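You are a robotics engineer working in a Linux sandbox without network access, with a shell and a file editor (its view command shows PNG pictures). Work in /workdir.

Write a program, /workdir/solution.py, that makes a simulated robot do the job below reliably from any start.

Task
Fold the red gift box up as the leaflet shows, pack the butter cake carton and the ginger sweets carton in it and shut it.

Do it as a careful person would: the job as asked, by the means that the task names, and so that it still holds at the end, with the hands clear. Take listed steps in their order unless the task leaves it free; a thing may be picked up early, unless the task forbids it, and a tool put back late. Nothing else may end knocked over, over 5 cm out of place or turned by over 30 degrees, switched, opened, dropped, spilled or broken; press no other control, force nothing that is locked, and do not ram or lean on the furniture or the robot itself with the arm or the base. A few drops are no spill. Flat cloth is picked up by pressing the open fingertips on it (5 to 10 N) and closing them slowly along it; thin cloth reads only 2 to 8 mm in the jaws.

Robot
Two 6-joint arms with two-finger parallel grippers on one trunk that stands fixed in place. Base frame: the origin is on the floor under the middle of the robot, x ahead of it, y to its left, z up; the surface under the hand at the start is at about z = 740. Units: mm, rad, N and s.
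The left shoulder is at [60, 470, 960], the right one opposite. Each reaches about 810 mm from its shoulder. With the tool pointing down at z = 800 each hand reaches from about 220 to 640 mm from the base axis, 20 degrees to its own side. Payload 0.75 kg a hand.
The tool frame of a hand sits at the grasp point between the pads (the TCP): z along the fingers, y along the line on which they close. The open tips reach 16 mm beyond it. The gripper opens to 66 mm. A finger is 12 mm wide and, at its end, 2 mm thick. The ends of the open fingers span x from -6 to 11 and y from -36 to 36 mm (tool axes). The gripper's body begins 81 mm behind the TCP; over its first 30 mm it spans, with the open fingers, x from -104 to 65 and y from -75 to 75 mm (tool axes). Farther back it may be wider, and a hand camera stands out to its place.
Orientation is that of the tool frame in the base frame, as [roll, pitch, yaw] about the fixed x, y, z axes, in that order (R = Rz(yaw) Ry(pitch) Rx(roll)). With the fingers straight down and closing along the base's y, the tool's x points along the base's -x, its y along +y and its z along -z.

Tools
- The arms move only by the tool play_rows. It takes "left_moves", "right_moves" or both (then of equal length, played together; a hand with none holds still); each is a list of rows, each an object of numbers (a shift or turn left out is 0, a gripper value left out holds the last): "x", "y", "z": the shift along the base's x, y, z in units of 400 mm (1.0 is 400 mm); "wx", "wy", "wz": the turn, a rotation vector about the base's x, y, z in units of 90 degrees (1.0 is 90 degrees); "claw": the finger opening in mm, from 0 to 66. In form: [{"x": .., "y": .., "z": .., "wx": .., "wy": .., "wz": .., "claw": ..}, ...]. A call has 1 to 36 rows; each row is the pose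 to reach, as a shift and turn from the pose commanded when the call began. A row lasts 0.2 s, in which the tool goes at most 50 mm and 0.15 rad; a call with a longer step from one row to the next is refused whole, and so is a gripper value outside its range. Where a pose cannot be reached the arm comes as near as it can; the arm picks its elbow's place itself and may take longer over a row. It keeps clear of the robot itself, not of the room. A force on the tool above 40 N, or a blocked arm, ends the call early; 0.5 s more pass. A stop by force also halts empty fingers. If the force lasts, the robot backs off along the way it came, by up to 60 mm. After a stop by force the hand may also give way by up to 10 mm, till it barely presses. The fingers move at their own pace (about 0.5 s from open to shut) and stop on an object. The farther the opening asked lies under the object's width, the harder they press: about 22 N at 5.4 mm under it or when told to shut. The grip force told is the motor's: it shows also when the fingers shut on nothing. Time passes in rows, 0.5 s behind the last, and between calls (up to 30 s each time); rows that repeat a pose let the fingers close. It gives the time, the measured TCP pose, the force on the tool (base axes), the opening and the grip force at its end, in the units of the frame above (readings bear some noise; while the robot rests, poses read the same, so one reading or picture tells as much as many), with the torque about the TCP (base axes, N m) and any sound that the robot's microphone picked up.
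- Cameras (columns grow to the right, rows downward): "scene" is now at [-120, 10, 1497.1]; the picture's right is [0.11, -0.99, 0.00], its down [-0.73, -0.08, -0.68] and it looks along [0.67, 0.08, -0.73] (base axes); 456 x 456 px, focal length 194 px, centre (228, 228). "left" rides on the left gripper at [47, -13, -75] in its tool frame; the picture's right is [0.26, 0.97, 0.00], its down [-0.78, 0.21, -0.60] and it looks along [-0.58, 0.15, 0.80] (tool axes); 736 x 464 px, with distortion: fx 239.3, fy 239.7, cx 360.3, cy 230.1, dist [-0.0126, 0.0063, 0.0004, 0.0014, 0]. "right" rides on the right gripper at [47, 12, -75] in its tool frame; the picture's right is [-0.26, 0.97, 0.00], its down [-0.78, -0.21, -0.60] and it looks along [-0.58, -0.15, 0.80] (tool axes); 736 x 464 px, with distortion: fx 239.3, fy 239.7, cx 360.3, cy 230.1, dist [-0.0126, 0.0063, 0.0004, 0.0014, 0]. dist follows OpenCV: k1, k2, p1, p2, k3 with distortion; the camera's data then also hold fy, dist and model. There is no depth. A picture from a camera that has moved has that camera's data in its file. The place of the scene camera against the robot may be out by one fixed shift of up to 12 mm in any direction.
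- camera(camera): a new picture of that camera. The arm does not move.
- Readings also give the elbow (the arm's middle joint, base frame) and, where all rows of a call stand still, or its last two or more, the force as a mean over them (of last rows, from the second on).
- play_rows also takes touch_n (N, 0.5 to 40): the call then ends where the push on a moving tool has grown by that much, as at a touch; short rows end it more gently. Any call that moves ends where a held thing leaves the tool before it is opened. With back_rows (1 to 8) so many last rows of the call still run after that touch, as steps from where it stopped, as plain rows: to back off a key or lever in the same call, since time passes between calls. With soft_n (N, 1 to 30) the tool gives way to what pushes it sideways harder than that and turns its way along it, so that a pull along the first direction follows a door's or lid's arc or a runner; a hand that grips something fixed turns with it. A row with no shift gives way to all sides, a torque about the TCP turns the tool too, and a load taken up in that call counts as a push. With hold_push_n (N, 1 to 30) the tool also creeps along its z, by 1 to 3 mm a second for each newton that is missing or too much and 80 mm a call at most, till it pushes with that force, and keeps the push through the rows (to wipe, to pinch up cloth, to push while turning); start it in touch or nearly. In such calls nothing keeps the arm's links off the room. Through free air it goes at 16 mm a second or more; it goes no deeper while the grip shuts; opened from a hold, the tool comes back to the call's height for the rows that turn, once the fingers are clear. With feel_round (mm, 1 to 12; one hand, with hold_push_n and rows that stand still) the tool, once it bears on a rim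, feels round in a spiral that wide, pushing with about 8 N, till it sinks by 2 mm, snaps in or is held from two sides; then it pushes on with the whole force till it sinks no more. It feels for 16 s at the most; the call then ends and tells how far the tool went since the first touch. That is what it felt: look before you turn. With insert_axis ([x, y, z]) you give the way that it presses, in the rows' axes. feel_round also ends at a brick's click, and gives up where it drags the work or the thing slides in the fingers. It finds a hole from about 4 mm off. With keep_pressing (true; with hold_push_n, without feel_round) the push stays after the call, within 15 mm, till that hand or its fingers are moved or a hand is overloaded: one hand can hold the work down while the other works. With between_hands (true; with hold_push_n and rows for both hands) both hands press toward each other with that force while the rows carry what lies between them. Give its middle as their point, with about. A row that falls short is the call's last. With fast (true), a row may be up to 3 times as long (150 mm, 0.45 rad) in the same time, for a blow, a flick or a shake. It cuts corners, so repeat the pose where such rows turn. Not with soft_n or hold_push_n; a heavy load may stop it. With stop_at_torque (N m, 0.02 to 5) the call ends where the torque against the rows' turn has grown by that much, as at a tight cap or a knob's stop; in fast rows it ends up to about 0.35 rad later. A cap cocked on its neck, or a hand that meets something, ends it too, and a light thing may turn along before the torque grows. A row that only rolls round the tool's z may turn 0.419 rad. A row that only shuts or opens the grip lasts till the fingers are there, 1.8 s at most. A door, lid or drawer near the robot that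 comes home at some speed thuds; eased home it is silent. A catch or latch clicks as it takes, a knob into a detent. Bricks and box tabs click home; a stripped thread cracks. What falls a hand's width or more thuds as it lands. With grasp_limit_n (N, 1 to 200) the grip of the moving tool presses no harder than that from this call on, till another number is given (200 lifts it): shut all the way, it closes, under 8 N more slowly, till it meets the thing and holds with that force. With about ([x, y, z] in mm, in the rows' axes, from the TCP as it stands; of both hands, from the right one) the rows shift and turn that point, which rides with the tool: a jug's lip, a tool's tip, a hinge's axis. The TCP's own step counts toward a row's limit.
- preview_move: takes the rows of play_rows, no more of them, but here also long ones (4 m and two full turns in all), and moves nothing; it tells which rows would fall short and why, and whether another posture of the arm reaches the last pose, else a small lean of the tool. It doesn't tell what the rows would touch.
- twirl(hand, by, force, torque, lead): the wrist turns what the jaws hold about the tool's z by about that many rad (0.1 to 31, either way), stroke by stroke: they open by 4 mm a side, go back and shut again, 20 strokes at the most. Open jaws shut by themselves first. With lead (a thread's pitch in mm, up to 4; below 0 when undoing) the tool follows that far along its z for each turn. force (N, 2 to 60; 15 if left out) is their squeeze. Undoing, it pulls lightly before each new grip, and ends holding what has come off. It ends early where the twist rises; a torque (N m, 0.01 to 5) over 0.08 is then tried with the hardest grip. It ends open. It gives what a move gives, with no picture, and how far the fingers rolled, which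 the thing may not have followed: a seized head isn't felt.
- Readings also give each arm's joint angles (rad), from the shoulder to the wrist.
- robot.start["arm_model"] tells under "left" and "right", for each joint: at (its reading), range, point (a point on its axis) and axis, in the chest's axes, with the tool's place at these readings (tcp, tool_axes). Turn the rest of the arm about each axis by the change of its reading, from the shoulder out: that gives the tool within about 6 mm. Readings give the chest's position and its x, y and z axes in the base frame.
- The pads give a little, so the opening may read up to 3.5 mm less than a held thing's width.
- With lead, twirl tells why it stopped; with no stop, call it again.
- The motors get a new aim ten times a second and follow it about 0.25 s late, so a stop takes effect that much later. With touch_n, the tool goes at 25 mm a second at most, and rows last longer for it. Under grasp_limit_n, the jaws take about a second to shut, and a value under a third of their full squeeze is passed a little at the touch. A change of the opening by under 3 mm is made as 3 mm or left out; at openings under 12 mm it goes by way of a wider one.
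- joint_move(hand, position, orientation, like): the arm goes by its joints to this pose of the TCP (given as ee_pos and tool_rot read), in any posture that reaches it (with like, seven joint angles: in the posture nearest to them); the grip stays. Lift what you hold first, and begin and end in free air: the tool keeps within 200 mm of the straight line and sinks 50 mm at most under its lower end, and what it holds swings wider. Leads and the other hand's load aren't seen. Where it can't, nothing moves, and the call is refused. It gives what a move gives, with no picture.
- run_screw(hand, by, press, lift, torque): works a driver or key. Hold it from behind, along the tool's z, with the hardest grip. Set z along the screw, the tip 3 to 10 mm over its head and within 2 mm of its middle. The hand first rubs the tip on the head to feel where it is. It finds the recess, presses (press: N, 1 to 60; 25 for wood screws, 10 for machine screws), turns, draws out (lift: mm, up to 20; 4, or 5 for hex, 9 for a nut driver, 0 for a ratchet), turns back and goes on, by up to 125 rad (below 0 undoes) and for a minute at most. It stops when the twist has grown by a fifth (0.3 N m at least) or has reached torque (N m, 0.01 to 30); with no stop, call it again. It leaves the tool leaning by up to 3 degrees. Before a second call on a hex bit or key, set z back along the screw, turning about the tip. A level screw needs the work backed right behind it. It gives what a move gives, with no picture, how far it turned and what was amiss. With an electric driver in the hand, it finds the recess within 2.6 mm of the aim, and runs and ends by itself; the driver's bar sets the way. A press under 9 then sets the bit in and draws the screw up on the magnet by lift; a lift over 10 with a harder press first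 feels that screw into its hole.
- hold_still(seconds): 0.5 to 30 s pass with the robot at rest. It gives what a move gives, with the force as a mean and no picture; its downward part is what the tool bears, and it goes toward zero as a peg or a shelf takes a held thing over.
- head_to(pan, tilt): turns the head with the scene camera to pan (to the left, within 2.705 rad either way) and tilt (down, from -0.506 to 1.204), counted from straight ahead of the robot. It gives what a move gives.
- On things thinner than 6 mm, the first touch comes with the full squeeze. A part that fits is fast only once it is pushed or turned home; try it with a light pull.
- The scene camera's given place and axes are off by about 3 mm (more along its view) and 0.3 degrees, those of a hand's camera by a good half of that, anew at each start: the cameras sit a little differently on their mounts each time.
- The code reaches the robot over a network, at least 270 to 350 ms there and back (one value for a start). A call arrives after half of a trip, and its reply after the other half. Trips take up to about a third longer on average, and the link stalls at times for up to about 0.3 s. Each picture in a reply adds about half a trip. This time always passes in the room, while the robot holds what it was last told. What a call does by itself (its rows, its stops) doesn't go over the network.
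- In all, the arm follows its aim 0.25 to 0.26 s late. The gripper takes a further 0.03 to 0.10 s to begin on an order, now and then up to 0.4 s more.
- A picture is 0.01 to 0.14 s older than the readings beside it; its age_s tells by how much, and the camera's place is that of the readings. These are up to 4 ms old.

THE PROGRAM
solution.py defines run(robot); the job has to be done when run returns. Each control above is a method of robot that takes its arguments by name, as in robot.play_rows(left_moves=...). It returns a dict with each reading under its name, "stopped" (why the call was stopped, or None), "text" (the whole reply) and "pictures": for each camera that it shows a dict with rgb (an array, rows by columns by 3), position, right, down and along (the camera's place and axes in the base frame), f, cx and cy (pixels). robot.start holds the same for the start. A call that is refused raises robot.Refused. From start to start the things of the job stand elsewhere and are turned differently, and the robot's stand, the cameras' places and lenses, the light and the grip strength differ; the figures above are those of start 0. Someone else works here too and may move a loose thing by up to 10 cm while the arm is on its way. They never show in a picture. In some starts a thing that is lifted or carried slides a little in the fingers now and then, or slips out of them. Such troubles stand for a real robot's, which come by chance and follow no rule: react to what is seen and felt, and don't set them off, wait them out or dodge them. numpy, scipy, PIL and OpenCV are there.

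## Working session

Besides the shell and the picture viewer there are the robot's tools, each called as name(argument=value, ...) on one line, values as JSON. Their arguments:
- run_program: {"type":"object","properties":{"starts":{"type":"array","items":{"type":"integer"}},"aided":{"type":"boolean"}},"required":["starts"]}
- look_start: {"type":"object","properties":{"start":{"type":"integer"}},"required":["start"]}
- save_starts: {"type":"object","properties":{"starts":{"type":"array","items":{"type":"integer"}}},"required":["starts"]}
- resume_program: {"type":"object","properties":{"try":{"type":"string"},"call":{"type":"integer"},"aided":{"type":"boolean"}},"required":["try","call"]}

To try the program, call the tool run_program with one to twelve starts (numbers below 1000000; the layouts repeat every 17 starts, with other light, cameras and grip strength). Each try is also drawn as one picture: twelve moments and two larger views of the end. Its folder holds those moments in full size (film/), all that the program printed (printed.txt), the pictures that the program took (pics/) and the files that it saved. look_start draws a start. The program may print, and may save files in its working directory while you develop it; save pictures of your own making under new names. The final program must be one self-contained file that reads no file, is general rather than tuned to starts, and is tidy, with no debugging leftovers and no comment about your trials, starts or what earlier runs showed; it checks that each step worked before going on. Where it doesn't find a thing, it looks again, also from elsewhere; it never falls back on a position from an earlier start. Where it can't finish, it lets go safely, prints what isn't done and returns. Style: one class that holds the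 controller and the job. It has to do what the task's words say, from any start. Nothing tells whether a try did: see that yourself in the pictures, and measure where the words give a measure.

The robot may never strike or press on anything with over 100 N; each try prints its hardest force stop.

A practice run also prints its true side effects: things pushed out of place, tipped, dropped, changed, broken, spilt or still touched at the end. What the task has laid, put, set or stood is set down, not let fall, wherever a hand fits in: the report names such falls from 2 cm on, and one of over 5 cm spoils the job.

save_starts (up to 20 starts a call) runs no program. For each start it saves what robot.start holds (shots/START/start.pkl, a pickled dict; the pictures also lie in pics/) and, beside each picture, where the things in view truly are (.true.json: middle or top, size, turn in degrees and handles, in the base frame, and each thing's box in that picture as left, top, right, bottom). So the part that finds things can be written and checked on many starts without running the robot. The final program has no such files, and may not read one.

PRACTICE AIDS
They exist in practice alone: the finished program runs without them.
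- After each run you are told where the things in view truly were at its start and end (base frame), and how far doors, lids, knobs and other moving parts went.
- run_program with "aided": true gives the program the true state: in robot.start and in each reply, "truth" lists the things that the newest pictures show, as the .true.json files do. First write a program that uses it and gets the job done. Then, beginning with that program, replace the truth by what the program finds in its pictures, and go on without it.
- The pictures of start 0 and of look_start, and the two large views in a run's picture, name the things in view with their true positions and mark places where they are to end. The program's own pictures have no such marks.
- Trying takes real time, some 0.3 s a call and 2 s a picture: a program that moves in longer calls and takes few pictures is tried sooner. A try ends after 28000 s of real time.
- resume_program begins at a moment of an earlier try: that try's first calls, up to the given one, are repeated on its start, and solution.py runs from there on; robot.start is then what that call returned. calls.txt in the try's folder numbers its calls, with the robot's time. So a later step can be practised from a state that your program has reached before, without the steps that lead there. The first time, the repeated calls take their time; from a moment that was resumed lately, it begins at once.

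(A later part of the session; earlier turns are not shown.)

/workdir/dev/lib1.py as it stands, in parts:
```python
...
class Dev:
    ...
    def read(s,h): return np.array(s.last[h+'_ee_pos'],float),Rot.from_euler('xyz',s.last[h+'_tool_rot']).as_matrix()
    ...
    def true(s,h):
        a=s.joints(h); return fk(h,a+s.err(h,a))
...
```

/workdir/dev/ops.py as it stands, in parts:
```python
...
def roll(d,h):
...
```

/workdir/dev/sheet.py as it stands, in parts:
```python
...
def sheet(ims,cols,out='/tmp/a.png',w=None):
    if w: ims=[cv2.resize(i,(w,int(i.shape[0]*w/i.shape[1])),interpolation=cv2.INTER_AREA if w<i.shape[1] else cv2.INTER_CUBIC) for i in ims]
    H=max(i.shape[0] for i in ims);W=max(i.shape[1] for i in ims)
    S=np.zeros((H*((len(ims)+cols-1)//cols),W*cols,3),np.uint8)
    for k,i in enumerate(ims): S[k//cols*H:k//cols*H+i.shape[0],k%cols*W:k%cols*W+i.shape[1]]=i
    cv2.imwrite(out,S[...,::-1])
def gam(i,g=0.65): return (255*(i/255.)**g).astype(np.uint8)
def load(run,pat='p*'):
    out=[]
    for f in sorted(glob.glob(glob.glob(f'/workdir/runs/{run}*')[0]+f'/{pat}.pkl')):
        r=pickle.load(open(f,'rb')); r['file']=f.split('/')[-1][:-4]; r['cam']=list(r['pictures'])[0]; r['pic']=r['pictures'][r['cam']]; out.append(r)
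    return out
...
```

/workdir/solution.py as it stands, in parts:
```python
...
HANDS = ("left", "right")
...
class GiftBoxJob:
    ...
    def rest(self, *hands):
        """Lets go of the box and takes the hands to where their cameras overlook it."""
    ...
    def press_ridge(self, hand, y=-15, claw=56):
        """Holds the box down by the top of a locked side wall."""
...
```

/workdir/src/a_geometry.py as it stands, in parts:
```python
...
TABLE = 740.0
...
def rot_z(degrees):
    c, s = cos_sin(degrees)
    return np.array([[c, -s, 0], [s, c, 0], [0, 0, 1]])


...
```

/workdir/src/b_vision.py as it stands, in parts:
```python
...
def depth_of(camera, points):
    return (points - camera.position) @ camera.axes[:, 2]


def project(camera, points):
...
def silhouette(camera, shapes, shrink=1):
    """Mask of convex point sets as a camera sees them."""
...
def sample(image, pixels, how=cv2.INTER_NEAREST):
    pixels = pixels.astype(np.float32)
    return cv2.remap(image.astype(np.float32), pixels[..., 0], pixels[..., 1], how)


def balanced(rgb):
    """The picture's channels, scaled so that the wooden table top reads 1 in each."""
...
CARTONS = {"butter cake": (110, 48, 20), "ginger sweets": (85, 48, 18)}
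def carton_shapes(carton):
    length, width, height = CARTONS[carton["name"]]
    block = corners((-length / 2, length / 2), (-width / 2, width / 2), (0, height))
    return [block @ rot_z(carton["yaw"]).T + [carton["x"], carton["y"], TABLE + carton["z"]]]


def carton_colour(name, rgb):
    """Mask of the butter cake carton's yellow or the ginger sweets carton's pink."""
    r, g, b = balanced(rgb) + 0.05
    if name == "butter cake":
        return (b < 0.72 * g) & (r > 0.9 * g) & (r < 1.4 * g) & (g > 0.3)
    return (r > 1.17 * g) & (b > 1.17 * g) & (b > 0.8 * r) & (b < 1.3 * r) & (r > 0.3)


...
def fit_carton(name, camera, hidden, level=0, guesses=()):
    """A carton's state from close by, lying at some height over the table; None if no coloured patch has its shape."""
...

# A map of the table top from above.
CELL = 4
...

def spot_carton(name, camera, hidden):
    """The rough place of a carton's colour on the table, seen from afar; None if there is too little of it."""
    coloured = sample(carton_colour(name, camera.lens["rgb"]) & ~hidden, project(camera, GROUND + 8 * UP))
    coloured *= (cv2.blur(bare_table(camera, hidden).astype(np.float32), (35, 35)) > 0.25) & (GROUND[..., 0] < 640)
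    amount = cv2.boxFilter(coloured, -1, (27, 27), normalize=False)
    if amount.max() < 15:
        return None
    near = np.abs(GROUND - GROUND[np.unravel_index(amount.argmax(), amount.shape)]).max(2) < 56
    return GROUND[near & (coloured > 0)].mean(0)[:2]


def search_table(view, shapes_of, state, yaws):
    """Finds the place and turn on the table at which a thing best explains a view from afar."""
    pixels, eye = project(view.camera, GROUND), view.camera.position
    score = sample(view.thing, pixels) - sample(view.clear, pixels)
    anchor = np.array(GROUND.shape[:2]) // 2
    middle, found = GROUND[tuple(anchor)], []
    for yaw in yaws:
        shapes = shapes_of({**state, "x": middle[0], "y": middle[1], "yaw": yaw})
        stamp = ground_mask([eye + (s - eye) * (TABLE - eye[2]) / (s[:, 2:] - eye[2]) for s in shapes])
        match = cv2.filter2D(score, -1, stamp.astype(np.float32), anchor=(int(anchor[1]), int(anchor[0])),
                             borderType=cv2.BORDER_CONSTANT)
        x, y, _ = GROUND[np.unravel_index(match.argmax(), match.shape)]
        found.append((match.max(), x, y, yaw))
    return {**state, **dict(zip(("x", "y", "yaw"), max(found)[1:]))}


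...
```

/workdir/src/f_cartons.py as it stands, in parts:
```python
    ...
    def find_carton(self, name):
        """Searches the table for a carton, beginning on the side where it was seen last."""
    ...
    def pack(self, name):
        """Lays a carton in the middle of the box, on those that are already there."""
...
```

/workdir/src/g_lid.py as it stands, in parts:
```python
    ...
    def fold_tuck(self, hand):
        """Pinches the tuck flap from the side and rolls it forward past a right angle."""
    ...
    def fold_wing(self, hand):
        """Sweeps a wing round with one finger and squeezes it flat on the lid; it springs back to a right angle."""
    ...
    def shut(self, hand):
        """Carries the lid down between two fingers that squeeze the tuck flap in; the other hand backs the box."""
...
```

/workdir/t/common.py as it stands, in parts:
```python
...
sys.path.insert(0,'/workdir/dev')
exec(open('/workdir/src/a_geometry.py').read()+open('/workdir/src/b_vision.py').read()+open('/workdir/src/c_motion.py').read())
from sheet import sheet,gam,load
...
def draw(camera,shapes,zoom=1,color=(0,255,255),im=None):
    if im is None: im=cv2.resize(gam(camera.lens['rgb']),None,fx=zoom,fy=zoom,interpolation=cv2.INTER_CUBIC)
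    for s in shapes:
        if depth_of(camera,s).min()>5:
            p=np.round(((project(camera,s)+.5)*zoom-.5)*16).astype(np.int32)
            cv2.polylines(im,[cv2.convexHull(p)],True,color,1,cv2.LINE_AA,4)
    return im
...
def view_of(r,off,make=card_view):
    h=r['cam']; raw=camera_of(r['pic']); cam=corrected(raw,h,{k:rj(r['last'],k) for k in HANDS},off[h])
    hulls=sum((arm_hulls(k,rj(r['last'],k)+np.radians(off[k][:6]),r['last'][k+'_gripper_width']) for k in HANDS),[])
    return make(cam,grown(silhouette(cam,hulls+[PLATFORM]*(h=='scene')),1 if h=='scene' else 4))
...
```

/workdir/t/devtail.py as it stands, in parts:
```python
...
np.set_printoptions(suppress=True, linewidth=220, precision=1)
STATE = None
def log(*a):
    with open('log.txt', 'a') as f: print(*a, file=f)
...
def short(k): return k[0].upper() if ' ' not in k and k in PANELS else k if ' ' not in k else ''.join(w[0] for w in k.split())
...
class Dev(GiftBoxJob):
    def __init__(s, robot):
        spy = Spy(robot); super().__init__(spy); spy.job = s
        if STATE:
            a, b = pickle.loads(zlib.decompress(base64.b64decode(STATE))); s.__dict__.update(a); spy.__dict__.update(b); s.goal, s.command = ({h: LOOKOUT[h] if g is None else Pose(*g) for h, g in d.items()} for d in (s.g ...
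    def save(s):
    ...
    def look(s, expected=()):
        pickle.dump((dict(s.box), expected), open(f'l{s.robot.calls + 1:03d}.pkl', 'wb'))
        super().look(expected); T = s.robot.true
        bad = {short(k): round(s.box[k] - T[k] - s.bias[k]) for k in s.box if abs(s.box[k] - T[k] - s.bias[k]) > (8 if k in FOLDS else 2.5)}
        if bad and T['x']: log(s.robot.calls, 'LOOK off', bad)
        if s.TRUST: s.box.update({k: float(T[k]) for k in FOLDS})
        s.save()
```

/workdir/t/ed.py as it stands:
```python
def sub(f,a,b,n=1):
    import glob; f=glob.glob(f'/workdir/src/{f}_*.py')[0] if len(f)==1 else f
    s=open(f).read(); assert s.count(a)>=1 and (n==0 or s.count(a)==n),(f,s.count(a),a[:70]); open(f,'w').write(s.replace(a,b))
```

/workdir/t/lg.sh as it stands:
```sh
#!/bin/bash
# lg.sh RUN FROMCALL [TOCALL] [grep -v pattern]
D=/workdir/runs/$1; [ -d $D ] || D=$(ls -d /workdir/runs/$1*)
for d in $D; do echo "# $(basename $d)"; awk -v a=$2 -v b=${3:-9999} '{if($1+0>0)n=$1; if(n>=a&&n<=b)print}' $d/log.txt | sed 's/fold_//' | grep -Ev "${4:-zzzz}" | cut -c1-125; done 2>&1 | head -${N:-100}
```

```bash
cd /workdir; python3 - <<'E' 2>&1 | head -60
import json,os
for d in sorted(os.listdir('shots'),key=int):
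    T={t['name']:t for t in json.load(open(f'shots/{d}/pics/000_scene.true.json'))['things']}
    if d=='0':
        for n,t in T.items():
            if 'gift box ' not in n: print(t)
    o=[]
    for n,t in T.items():
        if 'gift box ' in n and 'leaflet' not in n: continue
        c=t.get('centre',t.get('top')); o.append(f"{n[:6]} {c[0]:.0f},{c[1]:.0f},{t.get('yaw',0):.0f}")
    print(d,' | '.join(sorted(o)))
E
```

```text
{'name': 'red gift box', 'centre': [357.0, -31.0, 741.0], 'size': [186.0, 113.0, 3.0], 'yaw': -112.0, 'tilt': 0, 'foot_top_z': [740.0, 743.0], 'box': [226, 249, 274, 285]}
{'name': 'butter cake carton', 'centre': [430.0, 350.0, 750.0], 'size': [110.0, 48.0, 20.0], 'yaw': -140.0, 'tilt': 0, 'foot_top_z': [740.0, 760.0], 'box': [163, 234, 182, 256]}
{'name': 'ginger sweets carton', 'centre': [431.0, -326.0, 749.0], 'size': [85.0, 48.0, 18.0], 'yaw': 28.0, 'tilt': 0, 'foot_top_z': [740.0, 758.0], 'box': [304, 248, 325, 267]}
0 butter 430,350,-140 | ginger 431,-326,28 | red gi 357,-31,-112
1 butter 434,337,-26 | ginger 429,-320,123 | red gi 352,19,-60
2 butter 383,240,-178 | ginger 348,-381,39 | red gi 328,-98,-78
3 butter 429,436,-25 | ginger 364,-265,-22 | red gi 325,187,-97
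4 butter 431,266,-5 | ginger 438,-301,-106 | red gi 332,-28,-121
5 butter 342,309,174 | ginger 324,-329,7 | red gi 288,-14,-106
6 butter 395,365,6 | ginger 413,-289,-33 | red gi 350,44,-107
7 butter 371,411,-48 | ginger 403,-257,-180 | red gi 339,1,-92
8 butter 440,222,-87 | ginger 439,-461,50 | red gi 386,-148,-121
9 butter 365,372,-27 | ginger 412,-259,118 | red gi 332,75,-63
10 butter 382,403,-149 | ginger 348,-205,47 | red gi 341,92,-59
11 butter 376,364,-45 | ginger 375,-202,49 | red gi 329,129,-79
12 butter 320,367,47 | ginger 351,-249,-1 | red gi 302,42,-99
13 butter 332,299,35 | ginger 343,-403,156 | red gi 343,-113,-90
14 butter 391,305,162 | ginger 339,-379,154 | red gi 326,-22,-64
15 butter 383,286,1 | ginger 417,-279,87 | red gi 379,-38,-114
16 butter 467,191,-68 | ginger 487,-438,-63 | red gi 428,-146,-126
```

View /workdir/runs/071_start14/film.png

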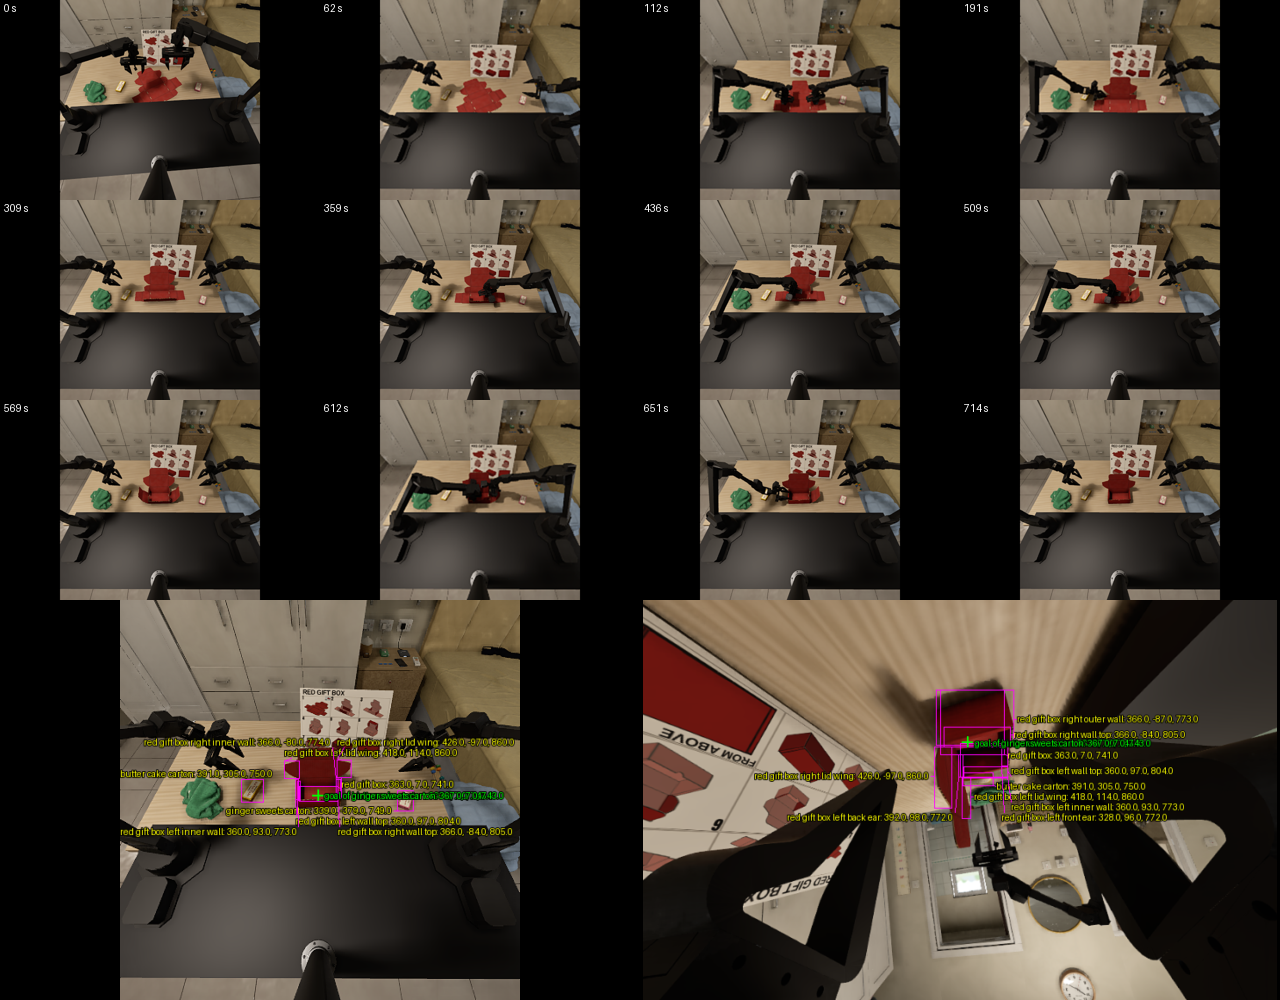

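```bash
cd /workdir; cat > t/mk.sh <<'E'
#!/bin/bash
# mk.sh exp.py [run call]...
cd /workdir; X=$1; shift; cat src/[a-y]_*.py t/devtail.py > solution.py
while [ -n "$1" ]; do echo "STATE.append('$(base64 -w0 $(ls -d runs/$1 runs/$1* 2>/dev/null| head -1)/s$(printf %03d $2).st)')" >> solution.py; shift 2; done
cat t/$X >> solution.py; python3 -m py_compile solution.py; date
E
cd t; python3 - <<'E'
from ed import sub
f='/workdir/t/devtail.py'
sub(f,'STATE = None','STATE = []')
sub(f,"a, b = pickle.loads(zlib.decompress(base64.b64decode(STATE)));","a, b = min((pickle.loads(zlib.decompress(base64.b64decode(x))) for x in STATE), key=lambda x: abs(x[0]['reading']['time'] - robot.start['time']) + np.abs(np.subtract(x[0]['reading']['left_ee_pos'], robot.start['left_ee_pos'])).sum());")
E
cat > x3.py <<'E'
def run(robot):
    j=Dev(robot); r=j.robot; j.TRUST=True
    def T(w): log('==',w,r.calls,round(j.reading['time']),' '.join(f'{short(k)}={v:.0f}' for k,v in r.true.items() if abs(v)>2),[(t['centre'],t['yaw'],t['tilt']) for n,t in r.things.items() if 'carton' in n])
    try:
        j.look()
        for n in CARTONS: j.find_carton(n); log(j.cartons[n])
        for n in CARTONS: j.pack(n); log(j.cartons[n]); j.look(); T('pack')
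        j.fold_tuck('right'); j.rest('right'); j.look({'tuck':62}); T('tuck')
        j.fold_wing('right'); j.rest(*HANDS); j.look({'right wing':90}); T('wing')
        j.press_ridge('right',-35,30); j.look(); j.fold_wing('left'); j.rest('left'); j.look({'left wing':90}); T('wing')
        j.shut('left'); j.rest(*HANDS); j.look({'lid':90,'tuck':90}); T('shut')
    except RuntimeError as e: log('FAIL',e)
E
ls ../runs/071_start0/s37* ../runs/071_start14/s36*; ./mk.sh x3.py 071_start0 378 071_start14 366
```

```text
../runs/071_start0/s370.st
../runs/071_start0/s371.st
../runs/071_start0/s372.st
../runs/071_start0/s375.st
../runs/071_start0/s378.st
../runs/071_start14/s360.st
../runs/071_start14/s363.st
../runs/071_start14/s366.st
../runs/071_start14/s369.st
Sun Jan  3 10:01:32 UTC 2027
```

resume_program(try="071_start0", call=378, aided=true)

```text
start 0: the program ran to its end; ended at 736 s after 3 calls; force stops 0; side effects: none; picture: runs/072_start0/film.png
truly, at the start (base frame, mm): red gift box middle [357.0, -31.0, 741.0], turned -112.0 degrees; butter cake carton middle [430.0, 350.0, 750.0], turned -140.0 degrees; red gift box inside top [361.0, -33.0, 743.0], turned -112.0 degrees; ginger sweets carton middle [431.0, -326.0, 749.0], turned 28.0 degrees; red gift box left front ear middle [319.0, 108.0, 741.0], turned to -0.0 degrees (shut 90.0, open 0.0); red gift box left outer wall middle [403.0, 85.0, 741.0], turned to -0.0 degrees (shut 90.0, open 0.0); red gift box left wall top middle [416.0, 118.0, 741.0], turned to 0.0 degrees (shut 90.0, open 0.0); red gift box left inner wall middle [428.0, 149.0, 741.0], turned to 0.0 degrees (shut 90.0, open 0.0); red gift box front wall middle [275.0, 1.0, 741.0], turned to 0.0 degrees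 (shut 90.0, open 0.0); red gift box right outer wall middle [311.0, -147.0, 741.0], turned to -0.0 degrees (shut 90.0, open 0.0); red gift box right wall top middle [298.0, -180.0, 741.0], turned to 0.0 degrees (shut 90.0, open 0.0); red gift box right back ear middle [395.0, -170.0, 741.0], turned to 0.0 degrees (shut 90.0, open 0.0); red gift box right inner wall middle [285.0, -212.0, 741.0], turned to 0.0 degrees (shut 90.0, open 0.0); red gift box left back ear middle [480.0, 44.0, 741.0], turned to 0.0 degrees (shut 90.0, open 0.0); red gift box right front ear middle [234.0, -106.0, 741.0], turned to -0.0 degrees (shut 90.0, open 0.0); red gift box back wall middle [439.0, -64.0, 741.0], turned to -0.0 degrees (shut 90.0, open 0.0)
truly, at the end (base frame, mm): red gift box middle [366.0, -13.0, 741.0], turned -86.0 degrees; butter cake carton middle [430.0, 350.0, 750.0], turned -140.0 degrees; red gift box inside top [370.0, -13.0, 743.0], turned -86.0 degrees; ginger sweets carton middle [431.0, -326.0, 749.0], turned 28.0 degrees; red gift box right lid wing middle [432.0, -115.0, 860.0], turned to -1.4 degrees (shut 90.0, open 0.0); red gift box left lid wing middle [418.0, 95.0, 860.0], turned to 0.5 degrees (shut 90.0, open 0.0); red gift box right wall top middle [371.0, -103.0, 805.0], turned to 81.5 degrees (shut 90.0, open 0.0); red gift box right outer wall middle [371.0, -107.0, 773.0], turned to 89.6 degrees (shut 90.0, open 0.0); red gift box left wall top middle [360.0, 77.0, 804.0], turned to 93.5 degrees (shut 90.0, open 0.0); red gift box right inner wall middle [371.0, -100.0, 775.0], turned to 97.8 degrees (shut 90.0, open 0.0); red gift box right front ear middle [340.0, -105.0, 772.0], turned to 89.5 degrees (shut 90.0, open 0.0); red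 gift box right back ear middle [403.0, -101.0, 772.0], turned to 89.5 degrees (shut 90.0, open 0.0); red gift box left outer wall middle [360.0, 80.0, 773.0], turned to 89.6 degrees (shut 90.0, open 0.0); red gift box left back ear middle [392.0, 79.0, 772.0], turned to 89.5 degrees (shut 90.0, open 0.0); red gift box left inner wall middle [360.0, 73.0, 773.0], turned to 85.8 degrees (shut 90.0, open 0.0); red gift box left front ear middle [328.0, 75.0, 772.0], turned to 89.5 degrees (shut 90.0, open 0.0)
truly, parts that move: red gift box left front ear turns from 90 (shut) to 0 (open) degrees: -0 at the start, -22.1 to 172 on the way, 89.5 at the end; red gift box left outer wall turns from 90 (shut) to 0 (open) degrees: -0 at the start, -0 to 90.5 on the way, 89.6 at the end; red gift box left wall top turns from 90 (shut) to 0 (open) degrees: 0 at the start, 0 to 98 on the way, 93.5 at the end; red gift box left inner wall turns from 90 (shut) to 0 (open) degrees: 0 at the start, 0 to 110.6 on the way, 85.8 at the end; red gift box front wall turns from 90 (shut) to 0 (open) degrees: 0 at the start, 0 to 141.1 on the way, 89.4 at the end; red gift box right outer wall turns from 90 (shut) to 0 (open) degrees: -0 at the start, -0 to 90.5 on the way, 89.6 at the end; red gift box right wall top turns from 90 (shut) to 0 (open) degrees: 0 at the start, 0 to 98.7 on the way, 81.5 at the end; red gift box right back ear turns from 90 (shut) to 0 (open) degrees: 0 at the start, -6.6 to 162.8 on the way, 89.5 at the end
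```

```bash
cd /workdir; N=130 t/lg.sh 072 0
```

```text
# 072_start0
FAIL the box is not to be made out
```

```bash
cd /workdir; grep -E "LOOK" runs/071_start0/log.txt | tail -5; grep -E "LOOK" runs/071_start14/log.txt | tail -5; cd t; sed -i "s/^        j.look()$/        j.look({'right outer':90,'right top':83,'right inner':97})/" x3.py; ./mk.sh x3.py 071_start0 378 071_start14 366
```

```text
255 LOOK off {'rfe': -76}
323 LOOK off {'lfe': -62, 'rw': -10}
347 LOOK off {'li': 17}
356 LOOK off {'lt': -14, 'li': 13}
381 LOOK off {'rbe': -11, 'rt': -19}
189 LOOK off {'lfe': -67}
272 LOOK off {'rt': 12, 'y': -3}
336 LOOK off {'lbe': -9, 'li': -47}
344 LOOK off {'lt': -12, 'li': 10}
369 LOOK off {'rbe': -11, 'rt': -11, 'ri': 28}
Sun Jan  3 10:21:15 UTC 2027
```

resume_program(try="071_start0", call=378, aided=true)

```text
start 0: the program ran to its end; ended at 776 s after 30 calls; force stops 0; side effects: month box right roll is still touched; picture: runs/073_start0/film.png
truly, at the start (base frame, mm): red gift box middle [357.0, -31.0, 741.0], turned -112.0 degrees; butter cake carton middle [430.0, 350.0, 750.0], turned -140.0 degrees; red gift box inside top [361.0, -33.0, 743.0], turned -112.0 degrees; ginger sweets carton middle [431.0, -326.0, 749.0], turned 28.0 degrees; red gift box left front ear middle [319.0, 108.0, 741.0], turned to -0.0 degrees (shut 90.0, open 0.0); red gift box left outer wall middle [403.0, 85.0, 741.0], turned to -0.0 degrees (shut 90.0, open 0.0); red gift box left wall top middle [416.0, 118.0, 741.0], turned to 0.0 degrees (shut 90.0, open 0.0); red gift box left inner wall middle [428.0, 149.0, 741.0], turned to 0.0 degrees (shut 90.0, open 0.0); red gift box front wall middle [275.0, 1.0, 741.0], turned to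 0.0 degrees (shut 90.0, open 0.0); red gift box right outer wall middle [311.0, -147.0, 741.0], turned to -0.0 degrees (shut 90.0, open 0.0); red gift box right wall top middle [298.0, -180.0, 741.0], turned to 0.0 degrees (shut 90.0, open 0.0); red gift box right back ear middle [395.0, -170.0, 741.0], turned to 0.0 degrees (shut 90.0, open 0.0); red gift box right inner wall middle [285.0, -212.0, 741.0], turned to 0.0 degrees (shut 90.0, open 0.0); red gift box left back ear middle [480.0, 44.0, 741.0], turned to 0.0 degrees (shut 90.0, open 0.0); red gift box right front ear middle [234.0, -106.0, 741.0], turned to -0.0 degrees (shut 90.0, open 0.0); red gift box back wall middle [439.0, -64.0, 741.0], turned to -0.0 degrees (shut 90.0, open 0.0)
truly, at the end (base frame, mm): red gift box middle [366.0, -13.0, 741.0], turned -86.0 degrees; butter cake carton middle [430.0, 350.0, 750.0], turned -140.0 degrees; red gift box inside top [370.0, -13.0, 743.0], turned -86.0 degrees; ginger sweets carton middle [431.0, -326.0, 749.0], turned 28.0 degrees; red gift box right wall top middle [371.0, -102.0, 804.0], turned to 94.0 degrees (shut 90.0, open 0.0); red gift box right outer wall middle [371.0, -106.0, 773.0], turned to 90.4 degrees (shut 90.0, open 0.0); red gift box right front ear middle [340.0, -105.0, 772.0], turned to 90.0 degrees (shut 90.0, open 0.0); red gift box right inner wall middle [371.0, -99.0, 773.0], turned to 86.4 degrees (shut 90.0, open 0.0); red gift box right lid wing middle [432.0, -115.0, 860.0], turned to -1.4 degrees (shut 90.0, open 0.0); red gift box front wall middle [309.0, -17.0, 773.0], turned to 89.4 degrees (shut 90.0, open 0.0); red gift box back wall middle [422.0, -10.0, 773.0], turned to 89.3 degrees (shut 90.0, open 0.0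); red gift box lid middle [425.0, -9.0, 859.0], turned to -1.5 degrees (shut 90.0, open 0.0); red gift box tuck flap middle [428.0, -9.0, 942.0], turned to -0.0 degrees (shut 90.0, open 0.0); red gift box left wall top middle [360.0, 77.0, 804.0], turned to 93.5 degrees (shut 90.0, open 0.0); red gift box left outer wall middle [360.0, 80.0, 773.0], turned to 89.6 degrees (shut 90.0, open 0.0); red gift box left lid wing middle [418.0, 96.0, 860.0], turned to 0.5 degrees (shut 90.0, open 0.0)
truly, parts that move: red gift box left front ear turns from 90 (shut) to 0 (open) degrees: -0 at the start, -0 to 89.5 on the way, 89.5 at the end; red gift box left outer wall turns from 90 (shut) to 0 (open) degrees: -0 at the start, -0 to 89.6 on the way, 89.6 at the end; red gift box left wall top turns from 90 (shut) to 0 (open) degrees: 0 at the start, 0 to 93.6 on the way, 93.5 at the end; red gift box left inner wall turns from 90 (shut) to 0 (open) degrees: 0 at the start, 0 to 85.8 on the way, 85.8 at the end; red gift box front wall turns from 90 (shut) to 0 (open) degrees: 0 at the start, 0 to 89.4 on the way, 89.4 at the end; red gift box right outer wall turns from 90 (shut) to 0 (open) degrees: -0 at the start, -0 to 90.4 on the way, 90.4 at the end; red gift box right wall top turns from 90 (shut) to 0 (open) degrees: 0 at the start, 0 to 94 on the way, 94 at the end; red gift box right back ear turns from 90 (shut) to 0 (open) degrees: 0 at the start, 0 to 90 on the way, 90 at the end
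```

```bash
cd /workdir; N=130 t/lg.sh 073 0
```

```text
# 073_start0
381 LOOK off {'rbe': -10, 'rt': -19}
{'name': 'butter cake', 'x': 425.8199768066406, 'y': 352.92242431640625, 'z': 0, 'yaw': 40.28822708129883}
{'name': 'ginger sweets', 'x': 439.0, 'y': -319.42303466796875, 'z': 0, 'yaw': 28.14323616027832}
401 press_ridge R -79,-17,85 e-1,-2,0 F-5,-7,6 c56 | 
402 press_ridge R -78,-17,71 e0,-2,1 F-6,-7,26 c56 | rt=94 ri=86
404 LOOK off {'rt': -12, 'ri': 12}
FAIL the butter cake carton is not where it was
```

```bash
cd /workdir/t; ls ../runs/073_start0/p*; cat ../dev/sheet.py | head -30; cat > c3.py <<'E'
from common import *
ims=[]
for r in load(sys.argv[1]):
    if r['cam']=='scene' or (len(sys.argv)>2 and r['file'][1:4] not in sys.argv[2:]): continue
    cam,hid=view_of(r,r['offsets'],lambda *a:a); im=gam(cam.lens['rgb']); o=[]
    for k in CARTONS:
        t=r['things'][k+' carton']; f=fit_carton(k,cam,hid); m=carton_colour(k,cv2.blur(cam.lens['rgb'],(2,2)))&~hid; im[m]=im[m]//2+np.uint8([0,120,0])
        if f: im=draw(cam,carton_shapes(f),im=im); o.append('%s %.0f,%.0f,%.0f'%(k,f['x']-t['centre'][0],f['y']-t['centre'][1],(f['yaw']-t['yaw']+90)%180-90))
    im[hid]=im[hid]//2+np.uint8([0,0,60]); print(r['file'],o); ims.append(im)
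sheet(ims,2)
E
python3 c3.py 073 2>&1 | head -20
```

```text
../runs/073_start0/p379_scene.pkl
../runs/073_start0/p380_left.pkl
../runs/073_start0/p381_right.pkl
../runs/073_start0/p384_left.pkl
../runs/073_start0/p389_left.pkl
../runs/073_start0/p394_right.pkl
../runs/073_start0/p399_scene.pkl
../runs/073_start0/p400_left.pkl
../runs/073_start0/p403_scene.pkl
../runs/073_start0/p404_left.pkl
../runs/073_start0/p406_left.pkl
../runs/073_start0/p408_left.pkl
../runs/073_start0/printed.txt

../runs/073_start0/pics:
432_scene.json
432_scene.png
433_left.json
433_left.png
434_right.json
434_right.png
437_left.json
437_left.png
442_left.json
442_left.png
447_right.json
447_right.png
452_scene.json
452_scene.png
453_left.json
453_left.png
456_scene.json
456_scene.png
457_left.json
457_left.png
459_left.json
459_left.png
461_left.json
461_left.png
import sys,glob,pickle,numpy as np,cv2
def sheet(ims,cols,out='/tmp/a.png',w=None):
    if w: ims=[cv2.resize(i,(w,int(i.shape[0]*w/i.shape[1])),interpolation=cv2.INTER_AREA if w<i.shape[1] else cv2.INTER_CUBIC) for i in ims]
    H=max(i.shape[0] for i in ims);W=max(i.shape[1] for i in ims)
    S=np.zeros((H*((len(ims)+cols-1)//cols),W*cols,3),np.uint8)
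    for k,i in enumerate(ims): S[k//cols*H:k//cols*H+i.shape[0],k%cols*W:k%cols*W+i.shape[1]]=i
    cv2.imwrite(out,S[...,::-1])
def gam(i,g=0.65): return (255*(i/255.)**g).astype(np.uint8)
def load(run,pat='p*'):
    out=[]
    for f in sorted(glob.glob(glob.glob(f'/workdir/runs/{run}*')[0]+f'/{pat}.pkl')):
        r=pickle.load(open(f,'rb')); r['file']=f.split('/')[-1][:-4]; r['cam']=list(r['pictures'])[0]; r['pic']=r['pictures'][r['cam']]; out.append(r)
    return out
if __name__=='__main__':
    ims=[]
    for r in load(sys.argv[1],sys.argv[2]):
        i=gam(r['pic']['rgb'])
        if r['cam']=='scene':
            p=r['pic']; v=np.array([370,0,780])-p['position']; z=v@p['along']; u=int(p['cx']+p['f']*(v@p['right'])/z); w=int(p['cy']+p['f']*(v@p['down'])/z); a=int(p['f']*300/z); b=int(a*464/736)
            i=cv2.resize(i[max(0,w-b):w+b,max(0,u-a):u+a],(736,464),interpolation=cv2.INTER_CUBIC)
        i=i.copy(); cv2.putText(i,r['file'],(5,28),0,1,(255,255,0),2); ims.append(i)
    sheet(ims,int(sys.argv[3]),w=int(sys.argv[4]))
p380_left []
p381_right []
p384_left ['butter cake -4,3,0']
p389_left ['butter cake -5,3,-1']
p394_right ['ginger sweets 8,7,0']
p400_left []
p404_left []
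p406_left ['butter cake -5,0,-1']
p408_left []
```

```bash
cd /workdir/t; python3 c3.py 073 384 394 406 408 2>&1 | head -20
```

```text
p384_left ['butter cake -4,3,0']
p394_right ['ginger sweets 8,7,0']
p406_left ['butter cake -5,0,-1']
p408_left []
```

View /tmp/a.png

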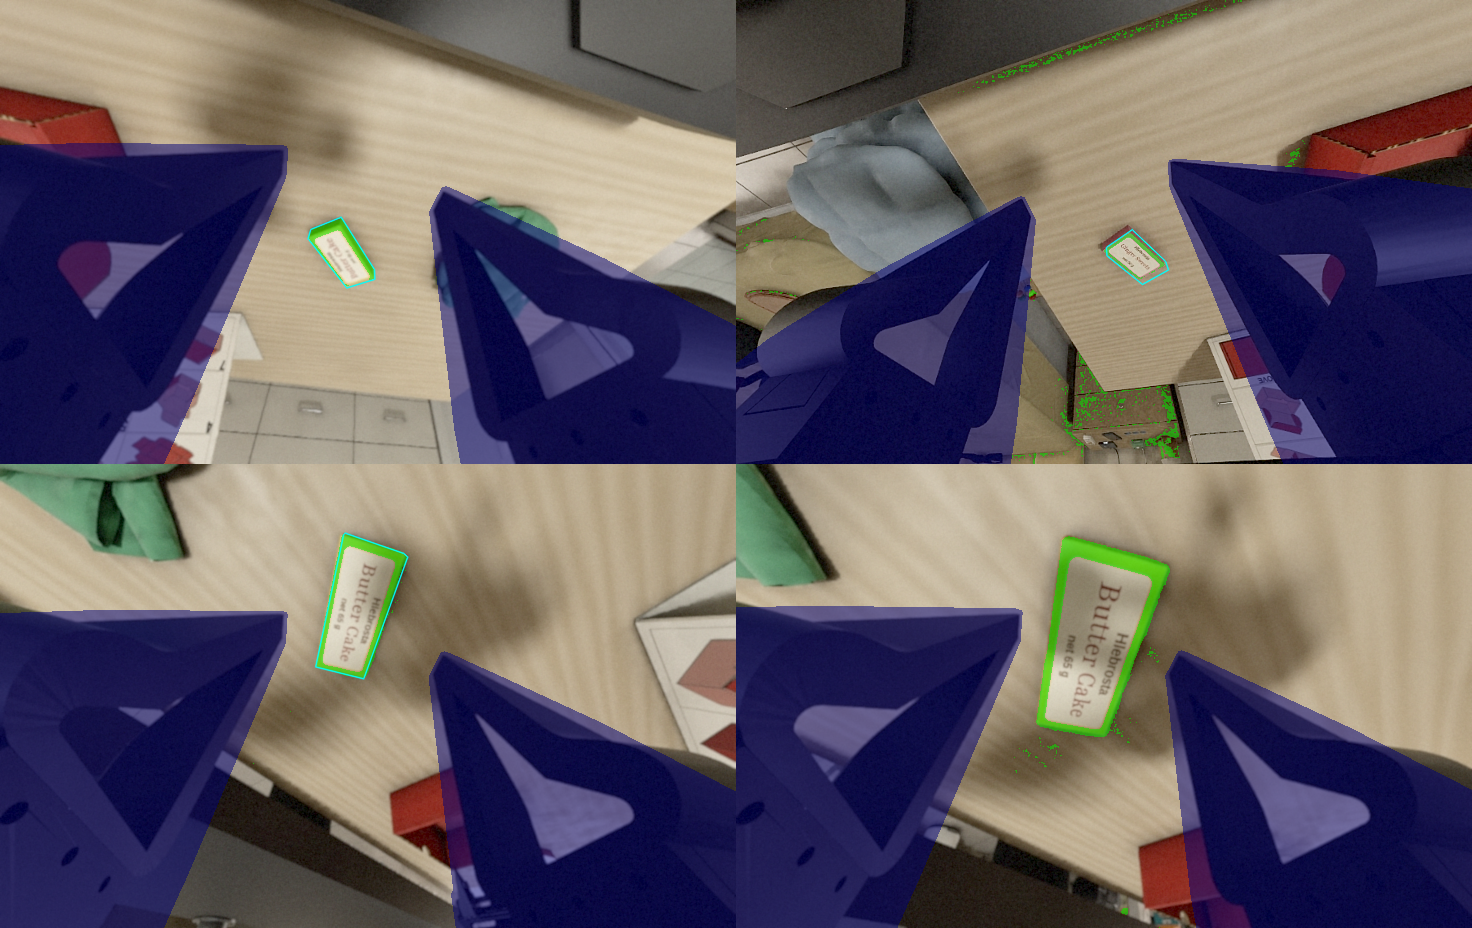

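```bash
cd /workdir/t; cat > c4.py <<'E'
from common import *
ims=[]
def rect(r,k,off):
    cam,hid=view_of(r,off,lambda *a:a); t=r['things'][k+' carton']; L,W,H=CARTONS[k]
    g=np.stack(np.meshgrid(np.arange(-75,75,.25),np.arange(-45,45,.25),[0]),-1)[:,:,0]@rot_z(t['yaw']).T+[*t['centre'][:2],TABLE+H]
    px=project(cam,g)
    if depth_of(cam,g).min()<20 or sample(~hid,px)[70:-70,70:-70].mean()<.97: return
    return np.linalg.norm(cam.position-t['centre']),np.dstack([sample(c,px,cv2.INTER_LINEAR) for c in cam.lens['rgb'].transpose(2,0,1)]).astype(np.uint8)
for k in CARTONS:
    o=[]
    for run in('073','071_start1','071_start14','070_start0'):
        R=load(run); o+=[x for x in(rect(r,k,R[-1]['offsets']) for r in R if r['cam']!='scene') if x]
    o.sort(key=lambda x:x[0]); print(k,[int(x[0]) for x in o][:20]); ims+=[o[i][1] for i in(0,1,2,len(o)//2)]
sheet(ims,2)
E
python3 c4.py 2>&1 | head; ls ../runs | tail -30 | tr '\n' ' '
```

```text
butter cake [142, 219, 299, 351, 351, 397, 397, 398, 398, 431, 443, 460, 460, 496, 721, 721, 721, 721, 722, 722]
ginger sweets [358, 409, 431, 449, 449, 468, 515, 515, 742, 742, 742, 742, 742, 742, 742, 742, 743, 743, 743, 744]
059_start7 060_start7 061_start7 062_start7 063_start7 064_start7 065_start0 065_start2 065_start7 066_start0 066_start1 066_start14 066_start5 067_start0 067_start1 067_start14 068_start0 068_start1 068_start14 069_start0 069_start1 069_start14 070_start0 070_start1 070_start14 071_start0 071_start1 071_start14 072_start0 073_start0 
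```

View /tmp/a.png

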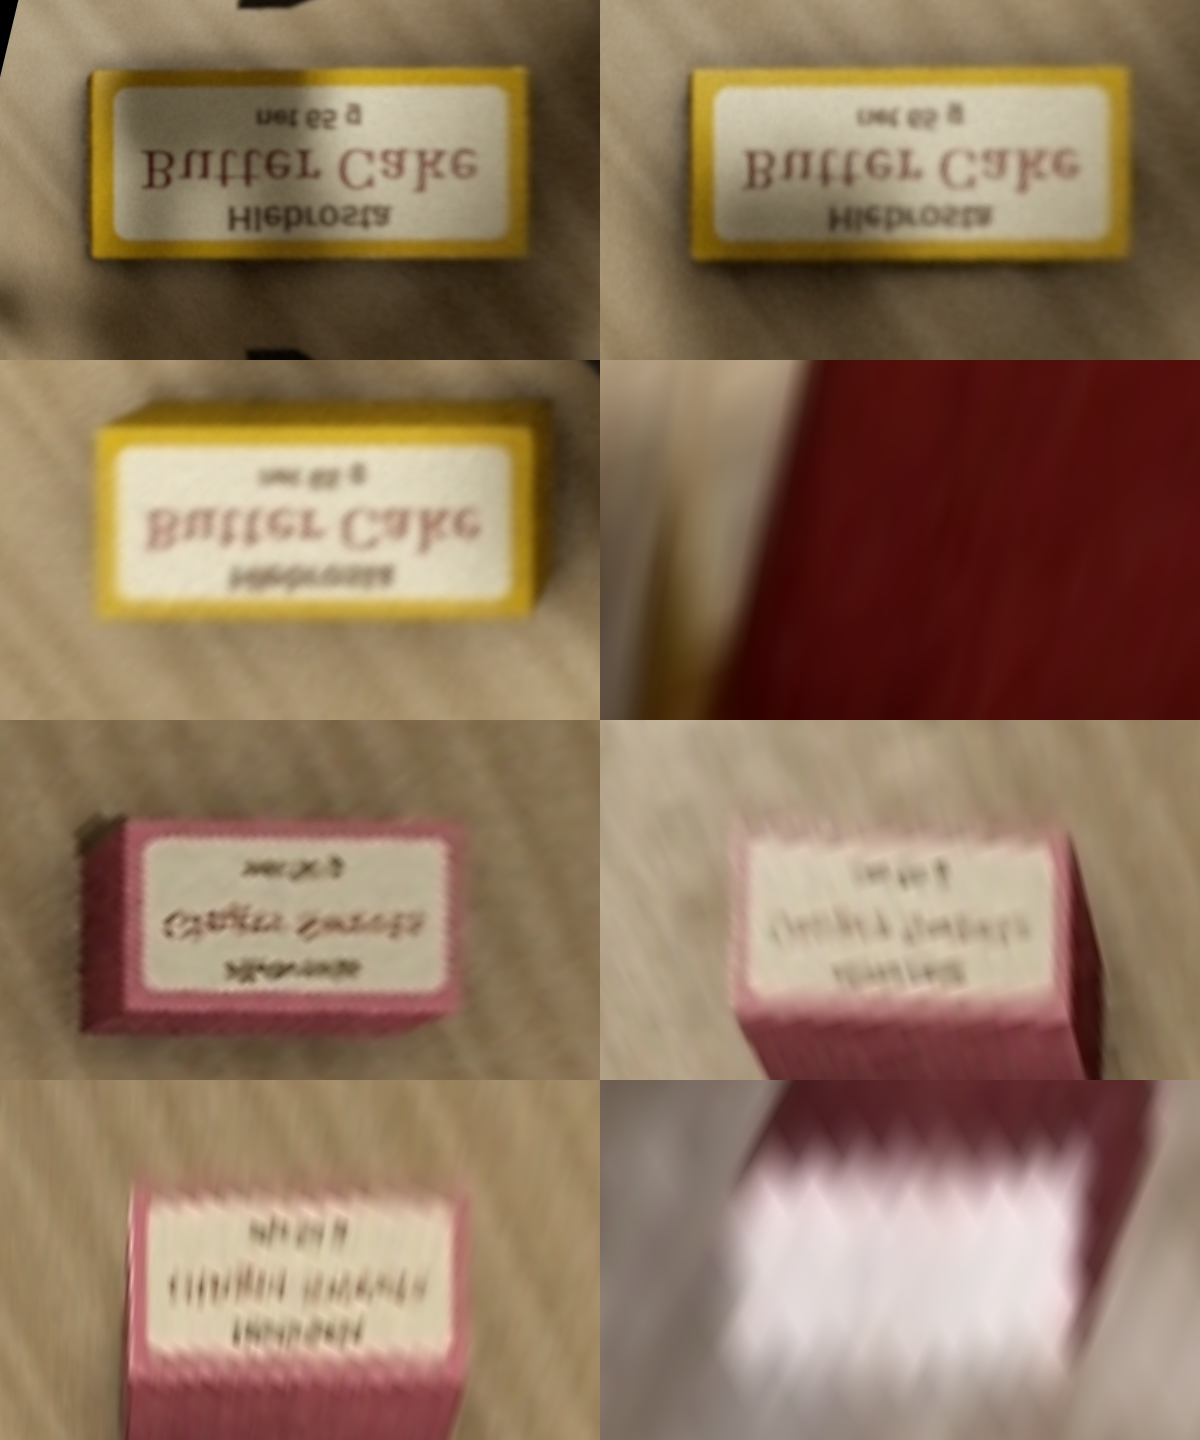

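```bash
cd /workdir/t; python3 - <<'E'
import re
f='/workdir/src/b_vision.py'; s=open(f).read()
a=s.index('def carton_colour'); b=s.index('# A map of the table top')
s=s[:a]+'''def carton_tint(name, rgb):
    """Near 1 on the butter cake carton's yellow or the ginger sweets carton's pink, near 0 on wood and labels."""
    r, g, b = balanced(cv2.GaussianBlur(rgb, (3, 3), 0.6)) + 0.1
    if name == "butter cake":
        return np.clip((g - b) / (g + b) / 0.5, 0, 1)
    return np.clip((np.minimum(r, b) - g) / (np.minimum(r, b) + g) / 0.15, 0, 1)


def fit_carton(name, camera, hidden, level=0):
    """Finds a carton at some height over the table by the coloured rim round its label; None if it isn't seen."""
    length, width, height = CARTONS[name]
    cell, top = 1.5, TABLE + level + height
    half = int(1.3 * (camera.position[2] - top) / cell)
    steps = np.arange(-half, half + 1) * cell
    plane = np.stack(np.meshgrid(camera.position[0] + steps, camera.position[1] + steps, [top]), -1)[:, :, 0]
    tint = sample(carton_tint(name, camera.lens["rgb"]) * ~hidden, project(camera, plane), cv2.INTER_LINEAR)
    found = []
    for yaw in range(0, 180, 2):
        turn = cv2.getRotationMatrix2D((half, half), yaw, 1)
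        turned = cv2.warpAffine(tint, turn, tint.shape)
        bands = [cv2.blur(turned, (int(length / cell) - 9 | 1, 3)), cv2.blur(turned, (3, int(width / cell) - 9 | 1))]
        sides = [np.roll(band, sign * round((size / 2 - 2.5) / cell), axis)
                 - np.roll(band, sign * round((size / 2 - 8) / cell), axis)
                 for axis, (band, size) in enumerate(zip(bands, (width, length))) for sign in (1, -1)]
        weakest = np.min(sides, 0)
        column, row = cv2.minMaxLoc(sum(sides) * (weakest > RIM_CONTRAST))[3]
        x, y = camera.position[:2] + [steps[column], steps[row]] @ turn[:, :2]
        if weakest[row, column] > RIM_CONTRAST:
            found.append((sum(sides)[row, column], x, y, yaw, weakest[row, column]))
    return {"name": name, "z": level, **dict(zip(("s", "x", "y", "yaw", "w"), max(found)))} if found else None


RIM_CONTRAST = 0.12
'''+s[b:]
a=s.index('def spot_carton'); b=s.index('def search_table'); s=s[:a]+s[b:]
open(f,'w').write(s)
E
cat > c3.py <<'E'
from common import *
from multiprocessing import Pool
cv2.setNumThreads(1)
def one(a):
    r,off=a; cam,hid=view_of(r,off,lambda *a:a); o=[]
    for k in CARTONS:
        t=r['things'][k+' carton']; lv=round(t['foot_top_z'][0]-TABLE); f=fit_carton(k,cam,hid,lv); m=silhouette(cam,carton_shapes(dict(name=k,x=t['centre'][0],y=t['centre'][1],z=lv,yaw=t['yaw'])))>0
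        near=np.hypot(*(cam.position-t['centre'])[:2])<1.3*(cam.position[2]-760)-50
        if f: o.append('%s %.0f,%.0f,%.0f s%.1f w%.2f'%(k[0],f['x']-t['centre'][0],f['y']-t['centre'][1],(f['yaw']-t['yaw']+90)%180-90,f.get('s',0),f.get('w',0)))
        elif near and m.sum()>100 and hid[m].mean()<.3: o.append('%s MISS hid %.2f n%d'%(k[0],hid[m].mean(),m.sum()))
    return (r['file'],o)
for run in sys.argv[1:]:
    R=load(run); off=R[-1]['offsets']; R=[r for r in R if r['cam']!='scene']; t=time.time()
    with Pool(4) as p: print(run,*[f'{f}{o}' for f,o in p.map(one,[(r,off) for r in R]) if o],len(R),round(time.time()-t))
E
nproc; python3 c3.py 073 071_start1 071_start14 065_start2 065_start7 066_start5 2>&1 | cut -c1-900| head
```

```text
2
073 p384_left['b -7,2,0 s1.7 w0.19'] p389_left['b -7,2,0 s1.7 w0.21'] p394_right['g -4,3,0 s2.5 w0.40'] p406_left['b -5,1,0 s2.6 w0.47'] p408_left['b -4,2,0 s3.1 w0.72'] 9 3
071_start1 p006_left['b MISS hid 0.00 n483'] p044_left['b MISS hid 0.00 n558'] p050_left['b MISS hid 0.00 n561'] p053_left['b MISS hid 0.00 n561'] p207_left['b MISS hid 0.00 n118'] 58 14
071_start14 p006_left['b MISS hid 0.00 n483'] p044_left['b MISS hid 0.00 n558'] p050_left['b MISS hid 0.00 n561'] p053_left['b MISS hid 0.00 n561'] p207_left['b MISS hid 0.00 n118'] 58 13
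065_start2 p005_left['b MISS hid 0.00 n5595'] p008_left['b 1,-3,2 s1.6 w0.18'] p016_left['b MISS hid 0.00 n2195', 'g 6,11,-1 s1.7 w0.14'] p056_left['b MISS hid 0.08 n5840'] p067_left['b -1,8,2 s1.5 w0.13'] p130_right['b 9,-7,-2 s1.6 w0.17'] p158_right['g 1,-7,-1 s2.1 w0.30'] 43 10
065_start7 p016_left['g -5,-14,0 s1.8 w0.18'] p111_right['g MISS hid 0.00 n3042'] p126_right['g -2,-8,0 s3.1 w0.66'] p128_right['g 4,-17,0 s2.4 w0.46'] p142_right['g -3,-15,0 s2.0 w0.28'] 44 10
066_start5 24 5
```

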